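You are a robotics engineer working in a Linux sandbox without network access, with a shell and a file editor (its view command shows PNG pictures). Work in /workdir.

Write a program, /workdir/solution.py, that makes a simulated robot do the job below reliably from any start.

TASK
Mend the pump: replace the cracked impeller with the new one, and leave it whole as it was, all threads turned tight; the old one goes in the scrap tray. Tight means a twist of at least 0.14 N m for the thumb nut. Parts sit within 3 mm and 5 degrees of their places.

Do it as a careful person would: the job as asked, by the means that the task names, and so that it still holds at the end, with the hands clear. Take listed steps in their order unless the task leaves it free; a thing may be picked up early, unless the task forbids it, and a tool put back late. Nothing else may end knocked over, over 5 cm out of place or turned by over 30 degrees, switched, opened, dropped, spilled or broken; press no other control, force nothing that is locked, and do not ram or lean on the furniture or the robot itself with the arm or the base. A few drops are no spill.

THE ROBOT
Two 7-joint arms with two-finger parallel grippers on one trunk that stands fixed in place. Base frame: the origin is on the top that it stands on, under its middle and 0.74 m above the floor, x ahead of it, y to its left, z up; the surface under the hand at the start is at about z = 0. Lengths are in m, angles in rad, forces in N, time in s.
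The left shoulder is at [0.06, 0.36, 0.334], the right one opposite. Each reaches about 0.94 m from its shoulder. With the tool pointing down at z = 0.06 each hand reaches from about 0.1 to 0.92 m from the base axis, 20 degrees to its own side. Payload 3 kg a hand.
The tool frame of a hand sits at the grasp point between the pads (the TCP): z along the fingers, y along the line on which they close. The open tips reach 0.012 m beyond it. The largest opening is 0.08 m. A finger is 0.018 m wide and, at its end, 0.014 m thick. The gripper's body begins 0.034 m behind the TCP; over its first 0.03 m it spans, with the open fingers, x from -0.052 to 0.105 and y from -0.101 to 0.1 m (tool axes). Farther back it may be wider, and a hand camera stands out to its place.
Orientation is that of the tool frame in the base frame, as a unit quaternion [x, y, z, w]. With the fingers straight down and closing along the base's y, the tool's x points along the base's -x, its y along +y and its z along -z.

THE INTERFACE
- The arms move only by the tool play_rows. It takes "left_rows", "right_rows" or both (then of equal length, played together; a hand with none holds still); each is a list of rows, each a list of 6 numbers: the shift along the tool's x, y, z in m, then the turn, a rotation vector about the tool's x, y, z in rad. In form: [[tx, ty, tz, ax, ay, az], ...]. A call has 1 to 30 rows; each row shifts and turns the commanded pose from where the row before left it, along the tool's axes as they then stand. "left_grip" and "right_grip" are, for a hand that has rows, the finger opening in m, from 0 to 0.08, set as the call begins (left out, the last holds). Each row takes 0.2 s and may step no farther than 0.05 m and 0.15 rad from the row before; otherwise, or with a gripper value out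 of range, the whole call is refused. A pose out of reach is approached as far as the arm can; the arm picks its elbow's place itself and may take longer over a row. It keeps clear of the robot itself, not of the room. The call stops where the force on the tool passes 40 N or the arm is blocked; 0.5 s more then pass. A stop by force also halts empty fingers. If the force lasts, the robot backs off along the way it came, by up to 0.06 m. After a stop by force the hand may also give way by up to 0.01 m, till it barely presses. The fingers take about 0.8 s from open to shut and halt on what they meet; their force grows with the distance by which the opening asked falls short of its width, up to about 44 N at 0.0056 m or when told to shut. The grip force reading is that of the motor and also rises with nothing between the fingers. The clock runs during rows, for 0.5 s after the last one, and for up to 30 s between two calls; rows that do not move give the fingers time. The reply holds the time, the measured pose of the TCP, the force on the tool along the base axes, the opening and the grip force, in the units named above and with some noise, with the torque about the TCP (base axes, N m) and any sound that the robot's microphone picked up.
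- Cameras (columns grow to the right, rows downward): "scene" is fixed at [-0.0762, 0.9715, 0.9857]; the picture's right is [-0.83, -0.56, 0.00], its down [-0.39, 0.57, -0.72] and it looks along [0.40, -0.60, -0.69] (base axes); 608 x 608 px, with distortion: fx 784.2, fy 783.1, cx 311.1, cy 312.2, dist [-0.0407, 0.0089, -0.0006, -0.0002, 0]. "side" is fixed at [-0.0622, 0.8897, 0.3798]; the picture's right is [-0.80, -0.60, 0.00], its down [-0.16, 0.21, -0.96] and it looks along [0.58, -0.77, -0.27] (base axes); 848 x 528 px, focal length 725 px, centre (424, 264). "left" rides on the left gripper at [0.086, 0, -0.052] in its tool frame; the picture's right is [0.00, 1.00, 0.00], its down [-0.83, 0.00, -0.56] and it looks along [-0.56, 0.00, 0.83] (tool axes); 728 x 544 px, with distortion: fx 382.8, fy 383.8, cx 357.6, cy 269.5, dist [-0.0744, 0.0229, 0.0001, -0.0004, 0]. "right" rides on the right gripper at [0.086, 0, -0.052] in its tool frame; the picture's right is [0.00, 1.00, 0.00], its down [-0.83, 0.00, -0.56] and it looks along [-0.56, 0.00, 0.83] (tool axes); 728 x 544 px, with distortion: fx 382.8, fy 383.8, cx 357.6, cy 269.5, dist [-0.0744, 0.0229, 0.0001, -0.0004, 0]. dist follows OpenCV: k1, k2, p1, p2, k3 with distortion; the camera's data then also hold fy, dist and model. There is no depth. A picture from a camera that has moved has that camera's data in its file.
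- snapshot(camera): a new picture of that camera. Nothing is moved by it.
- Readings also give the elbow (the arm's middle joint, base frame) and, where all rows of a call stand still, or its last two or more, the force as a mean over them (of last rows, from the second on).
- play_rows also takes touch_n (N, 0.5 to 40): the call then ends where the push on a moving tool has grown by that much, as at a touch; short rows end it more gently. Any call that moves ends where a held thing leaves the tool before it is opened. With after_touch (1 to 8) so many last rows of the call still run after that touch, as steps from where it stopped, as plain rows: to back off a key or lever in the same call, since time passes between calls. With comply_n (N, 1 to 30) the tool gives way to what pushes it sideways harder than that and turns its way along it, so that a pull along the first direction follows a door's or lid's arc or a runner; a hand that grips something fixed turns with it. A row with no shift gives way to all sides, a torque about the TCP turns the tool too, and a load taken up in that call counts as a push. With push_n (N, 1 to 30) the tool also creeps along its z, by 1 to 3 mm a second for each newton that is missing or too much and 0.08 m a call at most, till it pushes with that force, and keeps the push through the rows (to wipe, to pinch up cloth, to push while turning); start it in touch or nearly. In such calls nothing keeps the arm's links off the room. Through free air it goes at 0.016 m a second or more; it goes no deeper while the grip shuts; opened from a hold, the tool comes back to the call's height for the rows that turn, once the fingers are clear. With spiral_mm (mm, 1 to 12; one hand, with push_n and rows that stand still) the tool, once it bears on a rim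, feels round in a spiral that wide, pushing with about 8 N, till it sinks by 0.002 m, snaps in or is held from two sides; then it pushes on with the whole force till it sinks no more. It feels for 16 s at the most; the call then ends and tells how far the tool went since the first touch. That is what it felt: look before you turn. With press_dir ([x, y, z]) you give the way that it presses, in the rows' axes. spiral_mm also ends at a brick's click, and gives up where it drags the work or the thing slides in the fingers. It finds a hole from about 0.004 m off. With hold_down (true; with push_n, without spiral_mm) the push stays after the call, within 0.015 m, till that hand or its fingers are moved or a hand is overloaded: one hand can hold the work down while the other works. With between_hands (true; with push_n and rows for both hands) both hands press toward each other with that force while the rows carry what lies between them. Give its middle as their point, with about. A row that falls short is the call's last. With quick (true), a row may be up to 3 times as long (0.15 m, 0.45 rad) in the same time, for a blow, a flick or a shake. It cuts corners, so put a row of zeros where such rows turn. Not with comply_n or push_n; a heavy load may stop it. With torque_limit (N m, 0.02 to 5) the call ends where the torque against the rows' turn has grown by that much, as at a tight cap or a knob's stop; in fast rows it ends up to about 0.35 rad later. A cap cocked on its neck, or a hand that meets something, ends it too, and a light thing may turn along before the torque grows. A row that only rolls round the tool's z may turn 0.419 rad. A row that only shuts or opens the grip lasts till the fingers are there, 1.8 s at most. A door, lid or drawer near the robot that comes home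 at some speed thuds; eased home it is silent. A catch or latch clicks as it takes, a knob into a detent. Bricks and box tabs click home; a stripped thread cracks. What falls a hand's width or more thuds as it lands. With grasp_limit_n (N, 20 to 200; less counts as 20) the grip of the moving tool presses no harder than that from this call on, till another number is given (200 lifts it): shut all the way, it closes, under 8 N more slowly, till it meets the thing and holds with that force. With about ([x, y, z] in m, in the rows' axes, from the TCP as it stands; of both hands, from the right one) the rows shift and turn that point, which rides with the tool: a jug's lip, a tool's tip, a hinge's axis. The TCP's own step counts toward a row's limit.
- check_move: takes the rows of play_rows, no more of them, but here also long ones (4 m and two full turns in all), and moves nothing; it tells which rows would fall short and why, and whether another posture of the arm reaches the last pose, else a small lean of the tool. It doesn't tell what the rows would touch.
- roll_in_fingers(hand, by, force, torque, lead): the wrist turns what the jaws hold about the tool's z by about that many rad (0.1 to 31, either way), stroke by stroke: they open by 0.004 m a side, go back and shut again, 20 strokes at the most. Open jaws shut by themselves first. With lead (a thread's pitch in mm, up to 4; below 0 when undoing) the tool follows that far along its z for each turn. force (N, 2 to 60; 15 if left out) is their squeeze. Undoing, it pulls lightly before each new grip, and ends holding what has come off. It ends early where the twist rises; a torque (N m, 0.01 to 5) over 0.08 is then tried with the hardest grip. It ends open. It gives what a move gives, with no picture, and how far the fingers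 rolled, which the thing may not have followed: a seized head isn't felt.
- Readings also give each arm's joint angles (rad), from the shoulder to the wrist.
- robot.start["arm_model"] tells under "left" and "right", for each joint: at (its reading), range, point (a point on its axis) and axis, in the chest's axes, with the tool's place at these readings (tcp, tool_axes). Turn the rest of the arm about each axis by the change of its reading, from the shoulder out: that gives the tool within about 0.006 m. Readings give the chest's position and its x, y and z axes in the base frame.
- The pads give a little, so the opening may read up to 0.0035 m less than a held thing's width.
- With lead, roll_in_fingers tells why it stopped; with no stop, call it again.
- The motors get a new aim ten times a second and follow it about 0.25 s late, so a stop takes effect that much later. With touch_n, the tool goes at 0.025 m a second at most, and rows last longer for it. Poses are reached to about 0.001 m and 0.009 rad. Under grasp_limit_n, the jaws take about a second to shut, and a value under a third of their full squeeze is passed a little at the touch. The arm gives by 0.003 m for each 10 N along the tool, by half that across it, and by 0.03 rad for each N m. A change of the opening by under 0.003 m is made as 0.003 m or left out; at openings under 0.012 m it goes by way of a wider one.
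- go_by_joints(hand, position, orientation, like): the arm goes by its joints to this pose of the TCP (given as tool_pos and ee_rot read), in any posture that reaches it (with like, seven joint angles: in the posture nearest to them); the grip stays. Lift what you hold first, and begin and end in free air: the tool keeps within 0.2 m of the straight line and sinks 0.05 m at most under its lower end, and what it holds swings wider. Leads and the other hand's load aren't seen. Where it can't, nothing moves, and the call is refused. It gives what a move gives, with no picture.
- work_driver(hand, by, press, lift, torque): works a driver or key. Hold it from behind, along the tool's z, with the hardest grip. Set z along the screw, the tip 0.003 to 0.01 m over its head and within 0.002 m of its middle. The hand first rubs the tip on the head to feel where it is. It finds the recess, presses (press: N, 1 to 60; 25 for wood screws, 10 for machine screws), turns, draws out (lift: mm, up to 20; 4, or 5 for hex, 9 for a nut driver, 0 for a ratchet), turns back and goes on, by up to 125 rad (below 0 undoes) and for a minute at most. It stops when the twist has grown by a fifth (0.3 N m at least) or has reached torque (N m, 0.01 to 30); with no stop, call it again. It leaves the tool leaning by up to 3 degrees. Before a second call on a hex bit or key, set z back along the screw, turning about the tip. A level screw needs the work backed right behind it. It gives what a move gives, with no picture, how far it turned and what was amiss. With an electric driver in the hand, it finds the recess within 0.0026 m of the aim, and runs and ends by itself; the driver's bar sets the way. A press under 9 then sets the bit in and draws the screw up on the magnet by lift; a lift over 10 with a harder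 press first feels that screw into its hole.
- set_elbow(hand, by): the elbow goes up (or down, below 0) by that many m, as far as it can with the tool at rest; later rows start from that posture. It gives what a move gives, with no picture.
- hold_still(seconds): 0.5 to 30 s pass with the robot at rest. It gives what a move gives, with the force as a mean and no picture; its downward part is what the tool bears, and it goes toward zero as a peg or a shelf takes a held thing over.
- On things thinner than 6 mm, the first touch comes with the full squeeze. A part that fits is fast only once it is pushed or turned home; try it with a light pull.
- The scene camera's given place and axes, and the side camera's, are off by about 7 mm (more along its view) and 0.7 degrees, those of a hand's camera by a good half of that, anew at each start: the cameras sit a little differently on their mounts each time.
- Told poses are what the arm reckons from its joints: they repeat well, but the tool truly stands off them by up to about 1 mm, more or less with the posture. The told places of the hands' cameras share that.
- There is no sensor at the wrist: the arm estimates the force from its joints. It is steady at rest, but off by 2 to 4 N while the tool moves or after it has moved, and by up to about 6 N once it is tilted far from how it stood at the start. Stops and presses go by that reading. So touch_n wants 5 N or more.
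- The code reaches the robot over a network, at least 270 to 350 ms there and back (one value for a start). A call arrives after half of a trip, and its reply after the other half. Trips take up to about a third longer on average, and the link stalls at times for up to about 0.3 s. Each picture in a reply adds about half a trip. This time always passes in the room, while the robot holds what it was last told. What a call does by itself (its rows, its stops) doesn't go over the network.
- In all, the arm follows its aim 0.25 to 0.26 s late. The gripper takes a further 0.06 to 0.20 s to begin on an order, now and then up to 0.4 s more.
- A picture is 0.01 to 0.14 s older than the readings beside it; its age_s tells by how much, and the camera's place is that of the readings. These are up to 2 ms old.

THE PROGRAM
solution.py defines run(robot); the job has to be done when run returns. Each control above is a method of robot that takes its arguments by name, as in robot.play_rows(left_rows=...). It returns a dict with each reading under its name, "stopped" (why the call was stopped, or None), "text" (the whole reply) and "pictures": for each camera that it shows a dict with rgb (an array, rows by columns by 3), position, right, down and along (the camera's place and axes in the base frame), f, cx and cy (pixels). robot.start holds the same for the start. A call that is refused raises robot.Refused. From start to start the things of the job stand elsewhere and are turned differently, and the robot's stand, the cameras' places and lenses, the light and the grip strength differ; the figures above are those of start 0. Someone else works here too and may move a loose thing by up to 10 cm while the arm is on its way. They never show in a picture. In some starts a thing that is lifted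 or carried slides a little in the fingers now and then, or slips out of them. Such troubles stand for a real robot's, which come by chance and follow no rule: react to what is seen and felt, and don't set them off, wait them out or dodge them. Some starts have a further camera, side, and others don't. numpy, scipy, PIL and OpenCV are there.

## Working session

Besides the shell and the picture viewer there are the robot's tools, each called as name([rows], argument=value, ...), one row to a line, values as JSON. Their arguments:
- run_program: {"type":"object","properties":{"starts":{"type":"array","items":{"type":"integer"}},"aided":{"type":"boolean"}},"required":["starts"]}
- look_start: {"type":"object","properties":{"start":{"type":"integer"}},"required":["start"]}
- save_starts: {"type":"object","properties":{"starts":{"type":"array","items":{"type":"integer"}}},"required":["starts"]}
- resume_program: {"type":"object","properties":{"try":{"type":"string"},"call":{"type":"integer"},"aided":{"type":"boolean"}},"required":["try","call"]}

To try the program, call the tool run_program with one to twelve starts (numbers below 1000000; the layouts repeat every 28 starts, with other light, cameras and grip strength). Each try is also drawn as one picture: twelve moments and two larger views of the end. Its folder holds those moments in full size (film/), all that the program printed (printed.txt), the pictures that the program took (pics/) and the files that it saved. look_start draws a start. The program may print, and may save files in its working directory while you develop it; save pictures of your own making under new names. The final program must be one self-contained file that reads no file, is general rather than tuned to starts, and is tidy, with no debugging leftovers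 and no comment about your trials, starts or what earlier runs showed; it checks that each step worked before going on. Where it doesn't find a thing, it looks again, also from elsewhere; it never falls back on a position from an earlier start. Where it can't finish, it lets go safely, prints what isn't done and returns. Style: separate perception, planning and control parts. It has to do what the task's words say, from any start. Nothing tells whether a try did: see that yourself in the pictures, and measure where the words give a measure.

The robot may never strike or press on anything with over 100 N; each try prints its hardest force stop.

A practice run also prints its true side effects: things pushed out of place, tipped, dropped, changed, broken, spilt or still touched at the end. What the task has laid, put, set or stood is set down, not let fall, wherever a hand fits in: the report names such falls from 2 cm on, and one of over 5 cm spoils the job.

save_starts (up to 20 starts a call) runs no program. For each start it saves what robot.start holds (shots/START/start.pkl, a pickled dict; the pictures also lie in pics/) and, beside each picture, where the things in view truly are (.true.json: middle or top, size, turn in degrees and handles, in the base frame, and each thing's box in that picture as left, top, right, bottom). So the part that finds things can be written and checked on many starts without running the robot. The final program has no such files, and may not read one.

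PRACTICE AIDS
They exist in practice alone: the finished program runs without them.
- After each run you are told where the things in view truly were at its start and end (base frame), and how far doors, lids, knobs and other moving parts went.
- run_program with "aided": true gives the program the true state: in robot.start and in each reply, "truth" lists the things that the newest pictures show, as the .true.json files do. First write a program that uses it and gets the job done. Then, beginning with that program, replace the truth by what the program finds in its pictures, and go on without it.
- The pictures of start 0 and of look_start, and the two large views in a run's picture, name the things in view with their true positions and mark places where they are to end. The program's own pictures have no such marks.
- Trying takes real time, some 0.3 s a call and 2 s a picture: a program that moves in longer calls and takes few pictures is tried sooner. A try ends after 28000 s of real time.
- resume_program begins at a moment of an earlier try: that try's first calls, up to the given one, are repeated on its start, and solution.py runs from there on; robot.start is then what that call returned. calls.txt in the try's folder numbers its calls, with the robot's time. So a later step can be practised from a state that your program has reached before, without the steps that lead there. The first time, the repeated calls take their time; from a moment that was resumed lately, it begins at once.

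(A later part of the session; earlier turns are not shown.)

View /workdir/pics/a.png

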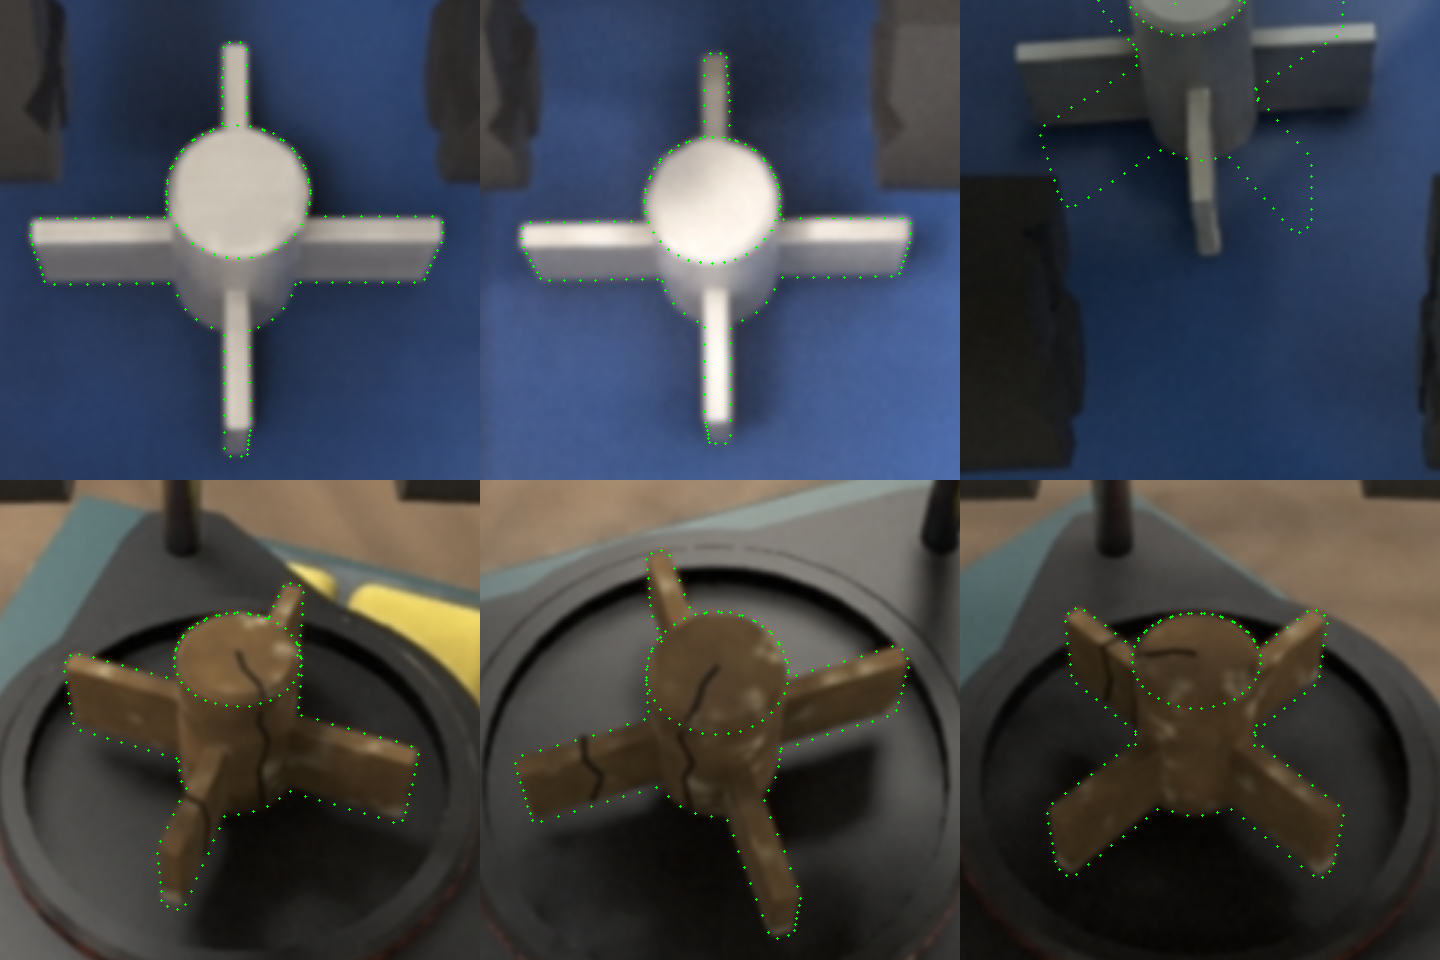

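```bash
cd /workdir; ls; ls src dev; wc -l src/*; cat src/10_head.py
```

```text
dev
old
pics
runs
shots
solution.py
src
start0
tab.py
dev:
base.py
cal0R.pkl
core0.py
k1.py
kin.py
layouts.py
m1.py
m2.py
m3.py
m4.py
mk.sh
mont.py
p1.py
p2.py
p3.py
p4.py
p5.py
show.py
t1.py
t2.py
t3.py
util.py
vis.py
x1.py
x2.py
x3.py
x4.py
x5.py
x6.py
x7.py
x8.py

src:
10_head.py
20_camera.py
30_pump.py
  122 src/10_head.py
  233 src/20_camera.py
  160 src/30_pump.py
  515 total
"""Mend the drain pump: open it, swap the cracked impeller for the new one, and close it tight."""
from collections import namedtuple

import cv2
import numpy as np

# ======================================================================================================================
# Geometry
# ======================================================================================================================

UP = np.array([0.0, 0.0, 1.0])


def wrap(angle, period=2 * np.pi):
    return (angle + period / 2) % period - period / 2


def level(angle):
    """The level unit vector (or vectors) of that bearing."""
    return np.stack([np.cos(angle), np.sin(angle), np.zeros_like(angle, dtype=float)], -1)


def rotation(vector):
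    return cv2.Rodrigues(np.asarray(vector, float))[0]


def rotation_vector(matrix):
    return cv2.Rodrigues(matrix)[0].ravel()


def apart(a, b):
    """The distance seen from above."""
    return np.linalg.norm(np.asarray(a)[..., :2] - np.asarray(b)[..., :2], axis=-1)


def at_height(point, z):
    return np.array([point[0], point[1], z])


class Frame(namedtuple("Frame", "p axes")):
    """A place with an orientation. A thing's frame lies in the middle of its foot, with z up along its axis."""

    @property
    def yaw(self):
        return np.arctan2(self.axes[1, 0] - self.axes[0, 1], self.axes[0, 0] + self.axes[1, 1])

    @property
    def tilt(self):
        return np.arccos(np.clip(self.axes[2, 2], -1, 1))

    def point(self, local):
        return self.p + np.asarray(local, float) @ self.axes.T

    def local(self, point):
        return (point - self.p) @ self.axes

    def carry(self, inner):
        """The frame that stands at inner as seen from this one."""
        return Frame(self.point(inner.p), self.axes @ inner.axes)

    def relative(self, other):
        """The other frame as seen from this one."""
        return Frame(self.local(other.p), self.axes.T @ other.axes)

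    def nudged(self, values, basis):
        """Shifted along the axes of basis and turned about them."""
        return basis.carry(Frame(values[:3], rotation(values[3:6]))).carry(basis.relative(self))


def upright(p, yaw=0.0):
    return Frame(np.array(p, float), rotation(UP * yaw))


def cylinder(radius, low, high, centre=np.zeros(3), count=24):
    """The corners of an upright cylinder."""
    rim = centre + radius * level(np.linspace(0, 2 * np.pi, count, endpoint=False))
    return np.vstack([rim + UP * low, rim + UP * high])


def lattice(xs, ys, zs):
    return np.stack(np.meshgrid(xs, ys, zs), -1).reshape(-1, 3).astype(float)


# ======================================================================================================================
# The things of the job (m, rad)
# ======================================================================================================================

PLATE_SIZE, PLATE_TOP = np.array([0.1904, 0.1403]), 0.0087
TRAY_SIZE, TRAY_FLOOR, TRAY_RIM = np.array([0.15, 0.12]), 0.004, 0.020
LEAFLET_WIDTH, LEAFLET_DEPTH, LEAFLET_HEIGHT, LEAFLET_SLOPE = 0.42, 0.193, 0.265, 1.0

STUD_ANGLES = np.radians([90, 210, 330])            # from the outlet's direction
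STUDS = 0.046 * level(STUD_ANGLES)
STUD_TOP, THREAD_TOP, NUT_SEAT, PITCH = 0.093, 0.090, 0.084, 0.001
SHAFT_TOP, IMPELLER_SEAT, HOUSING_SEAT = 0.068, 0.057, 0.054

# pieces: convex bodies. marks: level circles that show on it, as (middle, radius, sign of the step in brightness going
# outward). turns: how many ways round it looks the same (0 for any). grip: the TCP's height over its foot when it is
# held. width: what the fingers read then. opening: how far they open for it.
Part = namedtuple("Part", "name colour pieces marks turns radius height grip width opening")

NUT = Part("thumb nut", "dark", [cylinder(0.0096, 0.001, 0.014)], [(UP * 0.014, 0.0032, 1)],
           turns=0, radius=0.010, height=0.014, grip=0.015, width=0.0183, opening=0.028)
NEW_IMPELLER = Part("new impeller", "pale",
                    [cylinder(0.007, 0, 0.021), lattice([-0.022, 0.022], [-0.00125, 0.00125], [0, 0.012]),
                     lattice([-0.00125, 0.00125], [-0.022, 0.022], [0, 0.012])], [(UP * 0.021, 0.0066, 0)],
                    turns=4, radius=0.022, height=0.021, grip=0.0252, width=0.0127, opening=0.026)
OLD_IMPELLER = NEW_IMPELLER._replace(name="cracked impeller", colour="tan")
HOUSING = Part("housing", "grey",
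               [cylinder(0.035, 0, 0.0295, count=40), cylinder(0.0162, 0.030, 0.0535),
                cylinder(0.0098, 0.025, 0.0637)[:, ::-1] + [0, 0.0184, 0.0162],
                *(cylinder(0.008, 0, 0.030, stud) for stud in STUDS)],
               [(UP * 0.054, 0.0128, 1), *((stud + UP * 0.030, 0.0033, 1) for stud in STUDS)],
               turns=1, radius=0.068, height=0.054, grip=0.047, width=0.0314, opening=0.046)


def fingers(opening):
    """The two fingers as convex bodies in the tool frame."""
    tip = lattice([-0.009, 0.009], [0.0, 0.015], [-0.010, 0.011])
    stem = np.vstack([lattice([-0.010, 0.010], [0.007, 0.017], [-0.008]),
                      lattice([-0.014, 0.014], [0.020, 0.044], [-0.036])])
    return [(piece + [0, opening / 2, 0]) * [1, side, 1] for piece in (tip, stem) for side in (1, -1)]
```

```bash
cd /workdir; cat src/20_camera.py
```

```text
# ======================================================================================================================
# Perception
# ======================================================================================================================

class View:
    """One picture of a hand camera, with the geometry that ties it to the base frame."""

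    def __init__(self, picture, tool, opening, mount=np.zeros(6), gains=np.ones(3)):
        u, _, vt = np.linalg.svd(np.array([picture["right"], picture["down"], picture["along"]], float).T)
        self.told = Frame(np.array(picture["position"], float), u @ vt)
        self.camera = self.told.nudged(mount, self.told)
        self.tool = tool
        self.focal = np.array([picture["f"], picture.get("fy", picture["f"])], float)
        self.centre = np.array([picture["cx"], picture["cy"]], float)
        self.distortion = np.array(picture.get("dist", np.zeros(5)), float)
        self.rgb = cv2.GaussianBlur(np.asarray(picture["rgb"], np.float32), (0, 0), 0.7)
        self.cues = colour_cues(self.rgb * gains.astype(np.float32))
        self.cues["seen"] = np.float32(1 - cv2.dilate(self.draw(fingers(opening), tool), np.ones((5, 5), np.uint8)))

    def project(self, points):
        local = self.camera.local(points)
        depth = np.maximum(local[..., 2], 1e-3)
        x, y = np.clip(local[..., 0] / depth, -3, 3), np.clip(local[..., 1] / depth, -3, 3)
        k1, k2, p1, p2, k3 = self.distortion
        r2 = x * x + y * y
        near = np.minimum(r2, 2.0)
        gain = 1 + near * (k1 + near * (k2 + near * k3))
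        return np.stack([x * gain + 2 * p1 * x * y + p2 * (r2 + 2 * x * x),
                         y * gain + 2 * p2 * x * y + p1 * (r2 + 2 * y * y)], -1) * self.focal + self.centre

    def draw(self, pieces, frame):
        """The mask of the pixels that these bodies would cover."""
        mask = np.zeros(self.rgb.shape[:2], np.uint8)
        for piece in pieces:
            cv2.fillConvexPoly(mask, cv2.convexHull(np.int32(self.project(frame.point(piece)) * 16)), 1, shift=4)
        return mask

    def sample(self, cue, pixels):
        """The cue's values at a two-dimensional array of pixels; zero outside the picture."""
        return sample(self.cues[cue], pixels)

    def at(self, cue, points):
        return self.sample(cue, self.project(points)[None])[0]


def sample(image, pixels):
    pixels = pixels.astype(np.float32)
    return cv2.remap(image, pixels[..., 0], pixels[..., 1], cv2.INTER_LINEAR)


def colour_gains(picture):
    """Channel gains that give the table, which fills most of an overview, its usual hue."""
    rgb = cv2.GaussianBlur(np.asarray(picture["rgb"], np.float32), (0, 0), 1.0)[::4, ::4].reshape(-1, 3) + 6
    hues = np.log(rgb[:, [0, 2]] / rgb[:, [1]])
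    usual = table = np.array([0.23, -0.27])
    for width in (0.18, 0.14, 0.1, 0.1, 0.07, 0.07):
        table = np.median(hues[np.linalg.norm(hues - table, axis=1) < width], 0)
    return np.exp(np.insert(usual - table, 1, 0.0))


def colour_cues(rgb):
    """Masks of the colours that matter, and the pictures in which edges are traced."""
    r, g, b = np.moveaxis(cv2.GaussianBlur(rgb, (0, 0), 0.8) + 6, 2, 0)
    red, blue = np.log(r / g), np.log(b / g)
    light = np.log(rgb.mean(2) + 12)
    wood = (red > 0.09) & (red < 0.42) & (blue < -0.10) & (blue > -0.55) & (red + blue < 0.14)
    grey = (red > -0.045) & (red < 0.13) & (blue > -0.2) & (blue < 0.12)
    usual = np.median(light[wood] if wood.any() else light)
    masks = {
        "wood": wood,
        "grey": grey,
        "dark": (red < 0.15) & (np.abs(blue) < 0.2) & (light < usual - 0.15) & ((red > -0.045) | (light < usual - 0.9)),
        "pale": (np.abs(red) < 0.16) & (np.abs(blue) < 0.22) & (light > usual - 0.15),
        "tan": (red > 0.15) & (red < 0.6) & (blue < -0.36) & (red + blue < 0.1),
        "teal": (red < -0.045) & (blue > -0.13) & (blue < 0.16),
        "blue": (blue > 0.2) & (red < 0.0),
        "red": (red + blue > 0.24) & (red > 0.2),
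        "yellow": (blue < -0.5) & (red + blue < -0.35),
    }
    cues = {name: np.float32(mask) for name, mask in masks.items()}
    cues.update(light=light, colour=np.log(rgb + 12),
                greenish=2 * (rgb[..., 1] - rgb[..., 0]) / (rgb[..., 1] + rgb[..., 0] + 24))
    return cues


# A piece of outline in a thing's own frame: points on it, its direction there, a direction that leads outward, the cue
# that steps there, the sign of that step going outward (0 for any change), and the colour that lies beyond, if known.
Edge = namedtuple("Edge", "points along outward cue sign beyond", defaults=[None])
Fit = namedtuple("Fit", "frame support")


def round_edge(centre, radius, sign):
    angles = np.linspace(0, 2 * np.pi, int(np.clip(radius * 5000, 24, 64)), endpoint=False)
    return Edge(centre + radius * level(angles), level(angles + np.pi / 2), level(angles),
                "light" if sign else "colour", sign)


def normals_of(edge, frame, view):
    """An edge's pixels and its outward normals there."""
    pixels, along, outward = (view.project(frame.point(edge.points + 1e-3 * way))
                              for way in (0.0, edge.along, edge.outward))
    normals = (along - pixels)[:, ::-1] * [1, -1]
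    normals *= np.sign((normals * (outward - pixels)).sum(1, keepdims=True))
    return pixels, normals / (np.linalg.norm(normals, axis=1, keepdims=True) + 1e-9)


def silhouette(pieces, frame, view):
    """The outline that these bodies together show to the camera."""
    rows = []
    for piece in pieces:
        hull = piece[cv2.convexHull(np.float32(view.project(frame.point(piece))), returnPoints=False)[:, 0]]
        for a, b in zip(hull, np.roll(hull, -1, 0)):
            length = np.linalg.norm(b - a)
            count = int(np.ceil(length / 0.002))
            for share in (np.arange(count) + 0.5) / count:
                point = a + (b - a) * share
                rows.append([point, (b - a) / length, (point - piece.mean(0)) * 50])
    edge = Edge(*np.swapaxes(rows, 0, 1), "colour", 0)
    pixels, normals = normals_of(edge, frame, view)
    outer = sample(view.draw(pieces, frame), (pixels + 3 * normals)[None])[0] == 0
    return Edge(edge.points[outer], edge.along[outer], edge.outward[outer], "colour", 0)


def trace(edge, frame, view, reach):
    """Look for the step along each normal. Returns where it lies, the normals, which were found and which in sight."""
    pixels, normals = normals_of(edge, frame, view)
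    offsets = np.arange(-reach - 1.0, reach + 1.01, 0.25)
    profile = view.sample(edge.cue, pixels[:, None] + normals[:, None] * offsets[:, None])
    step, offsets = profile[:, 6:] - profile[:, :-6], offsets[3:-3]
    step = step * edge.sign if edge.sign else np.sqrt((step ** 2).mean(2))
    peaks = (step[:, 1:-1] >= step[:, :-2]) & (step[:, 1:-1] > step[:, 2:])
    best = (step[:, 1:-1] * peaks * np.exp(-(offsets[1:-1] / reach) ** 2)).argmax(1) + 1
    rows = np.arange(len(best))
    before, peak, after = step[rows, best - 1], step[rows, best], step[rows, best + 1]
    shift = offsets[best] + 0.125 * (before - after) / np.minimum(before - 2 * peak + after, -1e-6)
    in_sight = view.sample("seen", pixels[:, None] + normals[:, None] * [[-2], [2]]).min(1) > 0.99
    found = in_sight & peaks[rows, best - 1] & (peak > 0.04)
    pixels = pixels + normals * np.where(found, shift, 0)[:, None]
    found &= view.sample("seen", pixels[None])[0] > 0.99
    if edge.beyond:
        found &= view.sample(edge.beyond, (pixels + 4 * normals)[None])[0] > 0.5
    return pixels, normals, found, in_sight


def fit_values(views, outline, arrange, start, spread, reaches):
    """Fit values so that a thing's outline lies on the edges in the views; spread is how far from zero they may be.
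    arrange(values, view) gives the thing's frame. Returns them and the share of the outline that the edges bear out."""
    values, support = np.array(start, float), 0.0
    for reach in reaches:
        traced = []
        for view in views:
            frame = arrange(values, view)
            parts = [(e.points, *trace(e, frame, view, reach)) for e in outline(frame, view) if len(e.points)]
            traced.append([np.concatenate(column) for column in zip(*parts)])

        def misses(trial):
            rows = []
            for each, (points, pixels, normals, found, _) in zip(views, traced):
                placed = arrange(trial, each).point(points)
                rows.append(((each.project(placed) - pixels) * normals).sum(1)[found])
            return np.concatenate(rows)

        miss = misses(values)
        slopes = np.stack([(misses(values + nudge) - miss) / 1e-5 for nudge in np.eye(len(values)) * 1e-5], 1)
        change = np.zeros(len(values))
        for scale in np.array([1, 0.6, 0.4, 0.3, 0.3]) * reach:
            weighted = slopes.T / (1 + ((miss + slopes @ change) / scale) ** 2) ** 2 / 4
            change = np.linalg.solve(weighted @ slopes + np.diag(spread ** -2.0),
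                                     -weighted @ miss - values / spread ** 2)
        values += change
        support = (np.abs(misses(values)) < 1.0).sum() / max(sum(t[4].sum() for t in traced), 30)
    return values, support


def fit_frame(views, outline, frame, spread, reaches, basis=None):
    """Fit a thing's frame; spread is how far off it may be along and about the axes of basis."""
    basis = basis or upright(frame.p)
    values, support = fit_values(views, outline, lambda v, view: frame.nudged(v, basis), np.zeros(6), spread, reaches)
    return Fit(frame.nudged(values, basis), support)


class Grid:
    """A level map of the table, onto which views are laid."""

    def __init__(self, centre, half, cell):
        self.cell = cell
        xs, ys = (np.arange(c - half, c + half, cell) for c in centre[:2])
        self.points = np.stack([*np.meshgrid(xs, ys, indexing="ij"), np.zeros((len(xs), len(ys)))], -1)

    def lay(self, views, cues, height):
        """Maps of the cues in a level plane; each cell is taken from the nearest view that sees it."""
        maps, nearest = np.zeros((len(cues), *self.points.shape[:2]), np.float32), np.inf
        for view in views:
            pixels = view.project(self.points + UP * height)
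            distance = np.where(view.sample("seen", pixels) > 0.99, apart(self.points, view.camera.p), np.inf)
            maps = np.where(distance < nearest, [view.sample(cue, pixels) for cue in cues], maps)
            nearest = np.minimum(nearest, distance)
        return maps

    def score(self, terms, half, yaw=0.0):
        """How well a pattern fits at each cell. A term is a map and a stencil, which is a function of x and y in the
        thing's frame; it scores the map's mean under the stencil."""
        span = np.arange(-int(half / self.cell), int(half / self.cell) + 1) * self.cell
        x, y = np.meshgrid(span, span, indexing="ij")
        x, y = x * np.cos(yaw) + y * np.sin(yaw), y * np.cos(yaw) - x * np.sin(yaw)
        kernels = [np.float32(stencil(x, y)) for _, stencil in terms]
        return sum(cv2.filter2D(image, -1, kernel / kernel.sum(), borderType=cv2.BORDER_CONSTANT)
                   for (image, _), kernel in zip(terms, kernels))

    def match(self, terms, half, yaws, allowed):
        """The place where a pattern fits best, with its score."""
        scores = np.array([np.where(allowed, self.score(terms, half, yaw), -np.inf) for yaw in yaws])
        turn, *cell = np.unravel_index(scores.argmax(), scores.shape)
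        return Fit(upright(self.points[tuple(cell)], yaws[turn]), float(scores.max()))


def band(size, inner, outer):
    """The stencil of a strip along a rectangle's border, from inner to outer (outward counts as positive)."""
    def stencil(x, y):
        outside = np.maximum(np.abs(x) - size[0] / 2, np.abs(y) - size[1] / 2)
        return (outside >= inner) & (outside <= outer)
    return stencil


def ring(inner, outer):
    return lambda x, y: (np.hypot(x, y) >= inner) & (np.hypot(x, y) <= outer)


def strip(near, far, inner, outer):
    """The stencil from near to far along x, and from inner to outer on both sides of it."""
    return lambda x, y: (x >= near) & (x <= far) & (np.abs(y) >= inner) & (np.abs(y) <= outer)
```

```bash
cd /workdir; cat src/30_pump.py
```

```text
def search_rectangle(views, colour, size, height, near, within):
    """The rough place of a coloured rectangle on the table, or None."""
    best, yaws = Fit(upright(near), 0.0), np.radians(np.arange(0, 180, 5))
    for half, cell in ((within, 0.005), (0.012, 0.0015)):
        grid = Grid(best.frame.p, half + 0.14, cell)
        own, wood = grid.lay(views, (colour, "wood"), height)
        terms = [(own - wood, band(size, -0.018, -0.001)), (wood - own, band(size, 0.001, 0.016)),
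                 (-wood, band(size, -1, 0))]
        best = grid.match(terms, 0.14, yaws, apart(grid.points, best.frame.p) < half)
        yaws = best.frame.yaw + np.radians(np.arange(-4, 4.1, 1))
    return best.frame if best.support > 0.9 else None


def search_tray(views, colour, near, within):
    return search_rectangle(views, colour, TRAY_SIZE, TRAY_RIM * 0.7, near, within)


def search_pump(views, near, within):
    """The rough place of the pump, or None. Its yellow coil tells which way round it stands."""
    plate = search_rectangle(views, "teal", PLATE_SIZE, PLATE_TOP / 2, near, within)
    if plate is None:
        return None
    coil = lattice([-0.05, -0.04], np.linspace(-0.025, 0.025, 6), [0.02, 0.03, 0.04])
    return max((plate, upright(plate.p, plate.yaw + np.pi)),
               key=lambda pump: sum(view.at("yellow", pump.point(coil)).mean() for view in views))


def search_leaflet(views, pump):
    """The middle of the foot of the leaflet's face, which stands behind the pump with x away from it, or None."""
    grid = Grid(pump.p + [0.2, 0, 0], 0.55, 0.005)
    wood, pale = grid.lay(views, ("wood", "pale"), 0.0)
    half = LEAFLET_WIDTH / 2
    terms = [(pale - wood, strip(0.003, 0.03, 0, half)), (wood - pale, strip(-0.02, -0.002, 0, half)),
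             (0.4 * (wood - pale), strip(-0.005, 0.015, half + 0.005, half + 0.03))]
    allowed = (grid.points[..., 0] > pump.p[0] + 0.06) & (apart(grid.points, pump.p) < 0.42)
    best = grid.match(terms, half + 0.04, np.radians(np.arange(-16, 17, 2)), allowed)
    return best.frame if best.support > 0.9 else None


def search_cloth(views, pump):
    """Points that cover the yellow cloth beside the work."""
    grid = Grid(pump.p, 0.8, 0.02)
    yellow, = grid.lay(views, ("yellow",), 0.03)
    thick = cv2.morphologyEx(np.uint8(yellow > 0.5), cv2.MORPH_OPEN, np.ones((3, 3), np.uint8)) > 0
    return grid.points[thick & (apart(grid.points, pump.p) > 0.15)]


def bare_table(views, centre):
    """Points of a grid on the table, and how far the bare wood reaches around each."""
    grid = Grid(centre, 0.45, 0.005)
    wood = np.max([grid.lay([view], ("wood",), 0.0)[0] for view in views], 0)
    room = cv2.distanceTransform(cv2.medianBlur(np.uint8(wood > 0.5), 3), cv2.DIST_L2, 5) * grid.cell
    return grid.points[::2, ::2].reshape(-1, 3), room[::2, ::2].ravel()


def plate_edges(pump, view):
    """The jig plate's silhouette: its lower edge on the sides that face the camera, else its upper edge."""
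    eye, edges = pump.local(view.camera.p), []
    for axis, sign in ((0, 1), (0, -1), (1, 1), (1, -1)):
        outward, along = np.eye(3)[axis] * sign, np.eye(3)[1 - axis]
        height = 0.0 if sign * eye[axis] > PLATE_SIZE[axis] / 2 else PLATE_TOP
        shares = np.linspace(-0.44, 0.44, 24)[:, None]
        points = outward * PLATE_SIZE[axis] / 2 + along * shares * PLATE_SIZE[1 - axis] + UP * height
        edges.append(Edge(points, along, outward, "greenish", -1, "wood"))
    return edges


def pump_outline(circles):
    return lambda pump, view: plate_edges(pump, view) + [round_edge(*each) for each in circles]


INLET_CIRCLES = [(UP * (HOUSING_SEAT + HOUSING.height), HOUSING.marks[0][1], 1)]
NUT_CIRCLES = [(stud + UP * (NUT_SEAT + NUT.height), NUT.marks[0][1], 1) for stud in STUDS]
STANDING = np.array([0.01, 0.01, 1e-6, 1e-6, 1e-6, 0.1])


def calibrate(views, pump, doubt):
    """Fit the camera's mount and the closed pump's place, known to within doubt, to views from several sides."""
    def arrange(trial, view):
        view.camera = view.told.nudged(trial[6:], view.told)
        return pump.nudged(trial, pump)

    spread = np.r_[STANDING * doubt / 0.01, np.full(3, 0.004), np.full(3, 0.008)]
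    values, _ = fit_values(views, plate_edges, arrange, np.zeros(12), spread, (24, 16, 8, 4))
    values, support = fit_values(views, pump_outline(INLET_CIRCLES + NUT_CIRCLES), arrange, values, spread,
                                 (8, 5, 3, 2, 2))
    return Fit(pump.nudged(values, pump), support), values[6:]


def refine_pump(view, pump, closed):
    """The pump's exact place from one near view, or None if it isn't where it was."""
    rough = fit_frame([view], plate_edges, pump, STANDING, (12, 6, 3)).frame
    fit = fit_frame([view], pump_outline(INLET_CIRCLES if closed else []), rough, STANDING, (3, 2, 2))
    return fit.frame if fit.support > 0.35 else None


def part_outline(part):
    def outline(frame, view):
        facing = frame.local(view.camera.p)[2] > part.height
        return [silhouette(part.pieces, frame, view)] + [round_edge(*mark) for mark in part.marks if facing]
    return outline


def overlap(view, part, frame):
    """How much more of the part's colour lies within its silhouette than just around it: 1 for a perfect match."""
    mask = view.draw(part.pieces, frame)
    left, top, width, height = cv2.boundingRect(mask)
    rim = 1 + int(0.004 * view.focal[0] / np.linalg.norm(frame.p - view.camera.p))
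    window = np.s_[max(top - rim, 0):top + height + rim, max(left - rim, 0):left + width + rim]
    mask, own, seen = mask[window], view.cues[part.colour][window], view.cues["seen"][window]
    inside, around = mask * seen, (cv2.dilate(mask, np.ones((2 * rim + 1,) * 2, np.uint8)) - mask) * seen
    return float((own * inside).sum() / max(inside.sum(), 0.6 * mask.sum(), 1) - (own * around).sum() / (around.sum() + 1))


def climb(score, frame, step, spin):
    """Slide and turn a frame on the level, in ever smaller steps, while that raises its score."""
    best = Fit(frame, score(frame))
    moves = [sign * np.eye(6)[axis] * size for axis, size in ((0, step), (1, step), (5, spin)) if size for sign in (1, -1)]
    for scale in (1, 0.5, 0.25):
        for _ in range(8):
            tries = [best.frame.nudged(move * scale, upright(best.frame.p)) for move in moves]
            better = max((Fit(each, score(each)) for each in tries), key=lambda fit: fit.support)
            if better.support <= best.support:
                break
            best = better
    return best


def search_part(view, part, near, within, floor):
    """Fits of the likeliest places of a loose part, best first; floor(point) is the height of what lies there."""
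    grid, size = Grid(near, within + 0.08, 0.002), part.radius * 0.6
    own, = grid.lay([view], (part.colour,), floor(near) + part.height / 2)
    blobs = grid.score([(own, ring(0, size)), (-own, ring(part.radius * 1.3, part.radius * 1.3 + 0.01))], 0.1)
    blobs[apart(grid.points, near) > within] = 0
    fits = []
    while len(fits) < 6 and blobs.max() > 0.15:
        spot = grid.points[np.unravel_index(blobs.argmax(), blobs.shape)]
        blobs[apart(grid.points, spot) < part.radius * 1.5] = 0
        yaws = np.arange(0, 2 * np.pi / part.turns, 0.26) if part.turns else [0.0]
        start = max((upright(at_height(spot, floor(spot)), yaw) for yaw in yaws), key=lambda f: overlap(view, part, f))
        fits.append(climb(lambda frame: overlap(view, part, frame), start, 0.003, 0.12 if part.turns else 0))
    return sorted(fits, key=lambda fit: -fit.support)


def refine_part(view, part, frame):
    """The exact place of a part that stands about there."""
    return fit_frame([view], part_outline(part), frame, STANDING * [0.3, 0.3, 1, 1, 1, 1 if part.turns else 1e-5],
                     (5, 3, 2, 2))


def refine_held(view, part, hold):
    """The frame, as seen from the tool, of a part that was gripped at hold and may have slid down or swung since."""
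    spread = np.array([0.0006, 0.0003, 0.002, 0.01, 0.04, 0.02 if part.turns else 1e-6])
    gripped = view.tool.carry(hold)
    fits = [fit_frame([view], part_outline(part), gripped._replace(p=gripped.p - UP * slide), spread, (4, 3, 2, 2),
                      view.tool) for slide in np.arange(0, 0.013, 0.002)]
    best = max(fits, key=lambda fit: fit.support)
    return Fit(view.tool.relative(best.frame), best.support)
```

```bash
cd /workdir; cat dev/core0.py; cat dev/util.py; cat dev/layouts.py; cat dev/mk.sh; nproc; free -g
```

```text
import numpy as np, cv2, pickle, time
from collections import namedtuple
from scipy.spatial.transform import Rotation as Rot
np.set_printoptions(precision=4, suppress=True, linewidth=200)
UP = np.array([0.0, 0.0, 1.0])

def wrap(a): return (a + np.pi) % (2 * np.pi) - np.pi
def unit(a): return np.array([np.cos(a), np.sin(a), 0.0])
def turn(v): return cv2.Rodrigues(np.asarray(v, float))[0]

class Pose(namedtuple("Pose", "p yaw lean")):
    @property
    def axes(s): return turn(UP * s.yaw) @ np.diag([-1.0, 1.0, -1.0]) @ turn([0, s.lean, 0])
    def moved(s, d): return s._replace(p=s.p + d)
    def at(s, z): return s._replace(p=np.r_[s.p[:2], z])

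class Kinematics:
    def __init__(s, start, hand):
        m = start["arm_model"][hand]; c = np.array(start["chest position"])
        s.at = np.array(m["at"]); s.range = np.array(m["range"]); s.points = np.array(m["point"]) + c
        s.axes = np.array(m["axis"]); s.axes /= np.linalg.norm(s.axes, axis=1)[:, None]
        s.tcp = np.array(m["tcp"]) + c; s.tool = np.array(m["tool_axes"]).T
        s.shoulder = s.points[0]; s.side = -np.sign(s.shoulder[1])
    def forward(s, q):
        R, t, P, A = np.eye(3), np.zeros(3), [], []
        for point, axis, angle in zip(s.points, s.axes, q - s.at):
            P.append(R @ point + t); A.append(R @ axis)
            step = turn(axis * angle)
            t, R = t + R @ (point - step @ point), R @ step
        return R @ s.tcp + t, R @ s.tool, np.array(P), np.array(A)
    def heading(s, p): return np.arctan2(p[1] - s.shoulder[1], p[0] - s.shoulder[0])
    def solve(s, pose):
        h = s.heading(pose.p)
        q = np.array([s.side * h, 0.2, 0, 2.3, 0, 0.7, s.side * (h - pose.yaw)])
        goal = pose.axes; free = [0, 1, 3, 4, 5, 6]
        for _ in range(30):
            p, R, P, A = s.forward(q)
            e = np.r_[pose.p - p, 0.3 * cv2.Rodrigues(goal @ R.T)[0].ravel()]
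            if np.linalg.norm(e) < 3e-4: return q
            J = np.vstack([np.cross(A, p - P).T, 0.3 * A.T])[:, free]
            d = np.linalg.solve(J.T @ J + 1e-4 * np.eye(6), J.T @ e)
            q[free] += d * min(1, 0.5 / np.abs(d).max())
        return None
    def margin(s, pose):
        q = s.solve(pose)
        if q is None: return -1
        m = np.minimum(q - s.range[:, 0], s.range[:, 1] - q); m[3] = min(4 * (s.range[3, 1] - q[3]), q[3] - 0.7)
        return m.min()

def extra(r):
    return ' | '.join(l for l in r['text'].split('\n') if not l.startswith(('left_', 'right_', 'chest', 'time_s', 'truth', 'left joints', 'right joints')))
def truth(r, name, near=None):
    t = [t for t in r.get('truth', []) if t['name'] == name]
    if near is not None: t = sorted(t, key=lambda t: np.linalg.norm(np.array(t['centre'][:2]) - near[:2]))
    return (t[0]['centre'], t[0]['yaw'], t[0]['tilt']) if t else None

class Arm:
    def __init__(s, robot, hand, start=None):
        s.robot, s.hand = robot, hand
        s.kin = Kinematics(start or robot.start, hand)
        s.aim = Pose(np.zeros(3), 0.0, 0.0)
        s.take(robot.start); s.resync()
    def resync(s):
        s.cp, s.cR = s.p.copy(), s.R.copy()
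        yaw = np.arctan2(-s.R[0, 1], s.R[1, 1]); guess = s.kin.heading(s.p) - s.kin.side * s.q[6]
        yaw = guess + wrap(yaw - guess)
        s.aim = Pose(s.p.copy(), yaw, np.arctan2(s.R[2, 0], -s.R[2, 2]))
    def take(s, r):
        s.r = r
        s.p = np.array(r[s.hand + '_tool_pos'], float)
        s.R = Rot.from_quat(r[s.hand + '_ee_rot']).as_matrix()
        s.opening = r[s.hand + '_opening']
        s.force = np.array(r[s.hand + '_contact_force']); s.moment = np.array(r[s.hand + '_moment'])
        s.q = np.array(r[s.hand + '_joint angles'])
        return r
    def way(s, a, b, step, spin):
        sh = s.kin.shoulder * [1, 1, 0]
        ha, hb = s.kin.heading(a.p), s.kin.heading(b.p)
        ra, rb = np.linalg.norm((a.p - sh)[:2]), np.linalg.norm((b.p - sh)[:2])
        length = np.linalg.norm([rb - ra, max(ra, rb) * (hb - ha), b.p[2] - a.p[2]])
        n = max(1, int(np.ceil(max(length / step, np.hypot(b.yaw - a.yaw, b.lean - a.lean) / spin))))
        return [Pose(sh + (ra + (rb - ra) * t) * unit(ha + (hb - ha) * t) + UP * (a.p[2] + (b.p[2] - a.p[2]) * t),
                     a.yaw + (b.yaw - a.yaw) * t, a.lean + (b.lean - a.lean) * t) for t in np.arange(1, n + 1) / n]
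    def follow(s, poses, grip=None, **kw):
        for i in range(0, len(poses), 30):
            rows, p, R = [], s.cp, s.cR
            for w in poses[i:i + 30]:
                rows.append(np.round(np.r_[R.T @ (w.p - p), cv2.Rodrigues(R.T @ w.axes)[0].ravel()], 7).tolist()); p, R = w.p, w.axes
            a = {s.hand + '_rows': rows}
            if grip is not None: a[s.hand + '_grip'] = grip
            r = s.take(s.robot.play_rows(**a, **kw))
            s.cp, s.cR, s.aim = p, R, w
            if r['stopped'] or 'out of reach' in r['text'] or 'push_n' in kw or 'comply_n' in kw:
                s.resync(); break
        return r
    def move(s, *goals, grip=None, step=0.04, spin=0.13, log=False, **kw):
        poses, a = [], s.aim
        for b in goals: poses += s.way(a, b, step, spin); a = b
        r = s.follow(poses, grip, **kw)
        if log or r['stopped'] or 'out of reach' in r['text']: s.log('move')
        return r
    def grip(s, w, **kw): return s.follow([s.aim], w, **kw)
    def log(s, tag=''):
        print(s.hand[0], tag, s.p, 'yaw %.2f' % s.aim.yaw, 'e', np.round((s.p - s.cp) * 1e3, 1), 'F', s.force, 'M', s.moment, 'op', s.opening, s.r[s.hand + '_grasp_force'], 't', s.r['time_s'], extra(s.r))
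    def snap(s, name):
        r = s.robot.snapshot(camera=s.hand)
        pickle.dump(dict(pic=dict(r['pictures'][s.hand]), truth=r.get('truth'), p=s.p, R=s.R, q=s.q, opening=s.opening), open(name + '.pkl', 'wb'))
        return r

def roll(A, yaw, grip, dz=0.0, rate=0.4, **kw):
    a = A.aim.moved(UP * dz); n = int(np.ceil(abs(yaw - a.yaw) / rate))
    return A.follow([a, a] + [a._replace(yaw=a.yaw + (yaw - a.yaw) * (i + 1) / n) for i in range(n)], grip, **kw)

def nut_yaw(A, c, bearing):
    mid = A.kin.heading(c) + A.kin.side * 0.785
    return mid + wrap(2 * (bearing - mid)) / 2

def stud_xy(pump, yaw, n):
    b = yaw + np.radians(90 + 120 * n)
    return np.r_[pump[:2], 0] + 0.046 * unit(b), b

def jgo(A, pose, log=True):
    q = A.kin.solve(pose); t0 = A.r['time_s']; w0 = time.time()
    r = A.take(A.robot.go_by_joints(hand=A.hand, position=pose.p.tolist(), orientation=Rot.from_matrix(pose.axes).as_quat().tolist(), like=q.tolist()))
    A.cp, A.cR, A.aim = pose.p.copy(), pose.axes, pose
    if log: print('jgo', A.q, 'dq', np.abs(A.q - q).max().round(3), 'elbow', r[A.hand + '_elbow'], 'e', np.round((A.p - pose.p) * 1e3, 1), 'dt %.1f %.1f' % (r['time_s'] - t0, time.time() - w0), extra(r))
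    return r
import pickle,glob,time,sys
for f in sorted(glob.glob('/workdir/src/[1-5]*.py')): exec(open(f).read())
np.set_printoptions(precision=4,suppress=True,linewidth=200)
def load(f): return pickle.load(open(f,'rb'))
def mk(d,mount=None,gains=None):
    if isinstance(d,str): d=load(d)
    return View(d['pic'],Frame(d['p'],d['R']),d['opening'],d.get('mount',np.zeros(6)) if mount is None else mount,d.get('gains',np.ones(3)) if gains is None else gains)
def tr(d,name):
    return [(t['centre'],t['yaw'],t['tilt']) for t in d['truth'] or [] if t['name']==name and 'centre' in t]
def draw(view,P,k=2,col=(0,255,0),gamma=0.7,around=None,half=110):
    im=cv2.resize(np.uint8(255*(np.clip(view.rgb,0,255)/255)**gamma),None,fx=k,fy=k,interpolation=cv2.INTER_CUBIC)
    for u in view.project(np.vstack(P)): cv2.circle(im,tuple(int(a) for a in np.round((u+0.5)*k-0.5)),1,col,-1)
    if around is not None:
        u=np.clip(view.project(around).astype(int),half,[728-half,544-half]); im=im[k*(u[1]-half):k*(u[1]+half),k*(u[0]-half):k*(u[0]+half)]
    return im[::-1,::-1]
def pts(outline,frame,view): return [frame.point(e.points) for e in outline(frame,view)]
def save(im): cv2.imwrite('/workdir/pics/a.png',np.ascontiguousarray(im[:,:,::-1]))
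def sheet(ims,nc):
    ims=list(ims)
    while len(ims)%nc: ims.append(ims[0]*0)
    save(np.vstack([np.hstack(ims[i:i+nc]) for i in range(0,len(ims),nc)]))
import json,glob,numpy as np
def layout(s):
    th={}
    for f in sorted(glob.glob(f'/workdir/shots/{s%28}/pics/*.true.json')):
        for t in json.load(open(f))['things']:
            if 'centre' in t: th[t['name']]=(np.array(t['centre']),t.get('yaw'))
            if t['name']=='scrap': th.setdefault('scrap tray',(np.array(t['top']),t['yaw']))
    return th
if __name__=='__main__':
  for s in range(28):
    th=layout(s); o=f'{s:2d} '
    for n in ['pump jig','new impeller','scrap tray']:
        if n in th:
            c=th[n][0]; o+='| %s (%.2f,%5.2f) L %.3f R %.3f '%(n[:4],c[0],c[1],np.hypot(c[0]-.06,c[1]-.36),np.hypot(c[0]-.06,c[1]+.36))
    print(o,'| leaf foot %.2f'%(th['pump leaflet'][0][0]-0.0965))
#!/bin/bash
# usage: mk.sh script start
cd /workdir
python - "$2" > /tmp/start_snip.py <<'P'
import pickle,sys
s=pickle.load(open(f'shots/{sys.argv[1]}/start.pkl','rb'))
print('START =',repr({'arm_model':s['arm_model'],'chest position':s['chest position']}))
P
cat dev/core0.py /tmp/start_snip.py $1 > solution.py
2
               total        used        free      shared  buff/cache   available
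Mem:               3           0           3           0           0           3
Swap:              0           0           0
```

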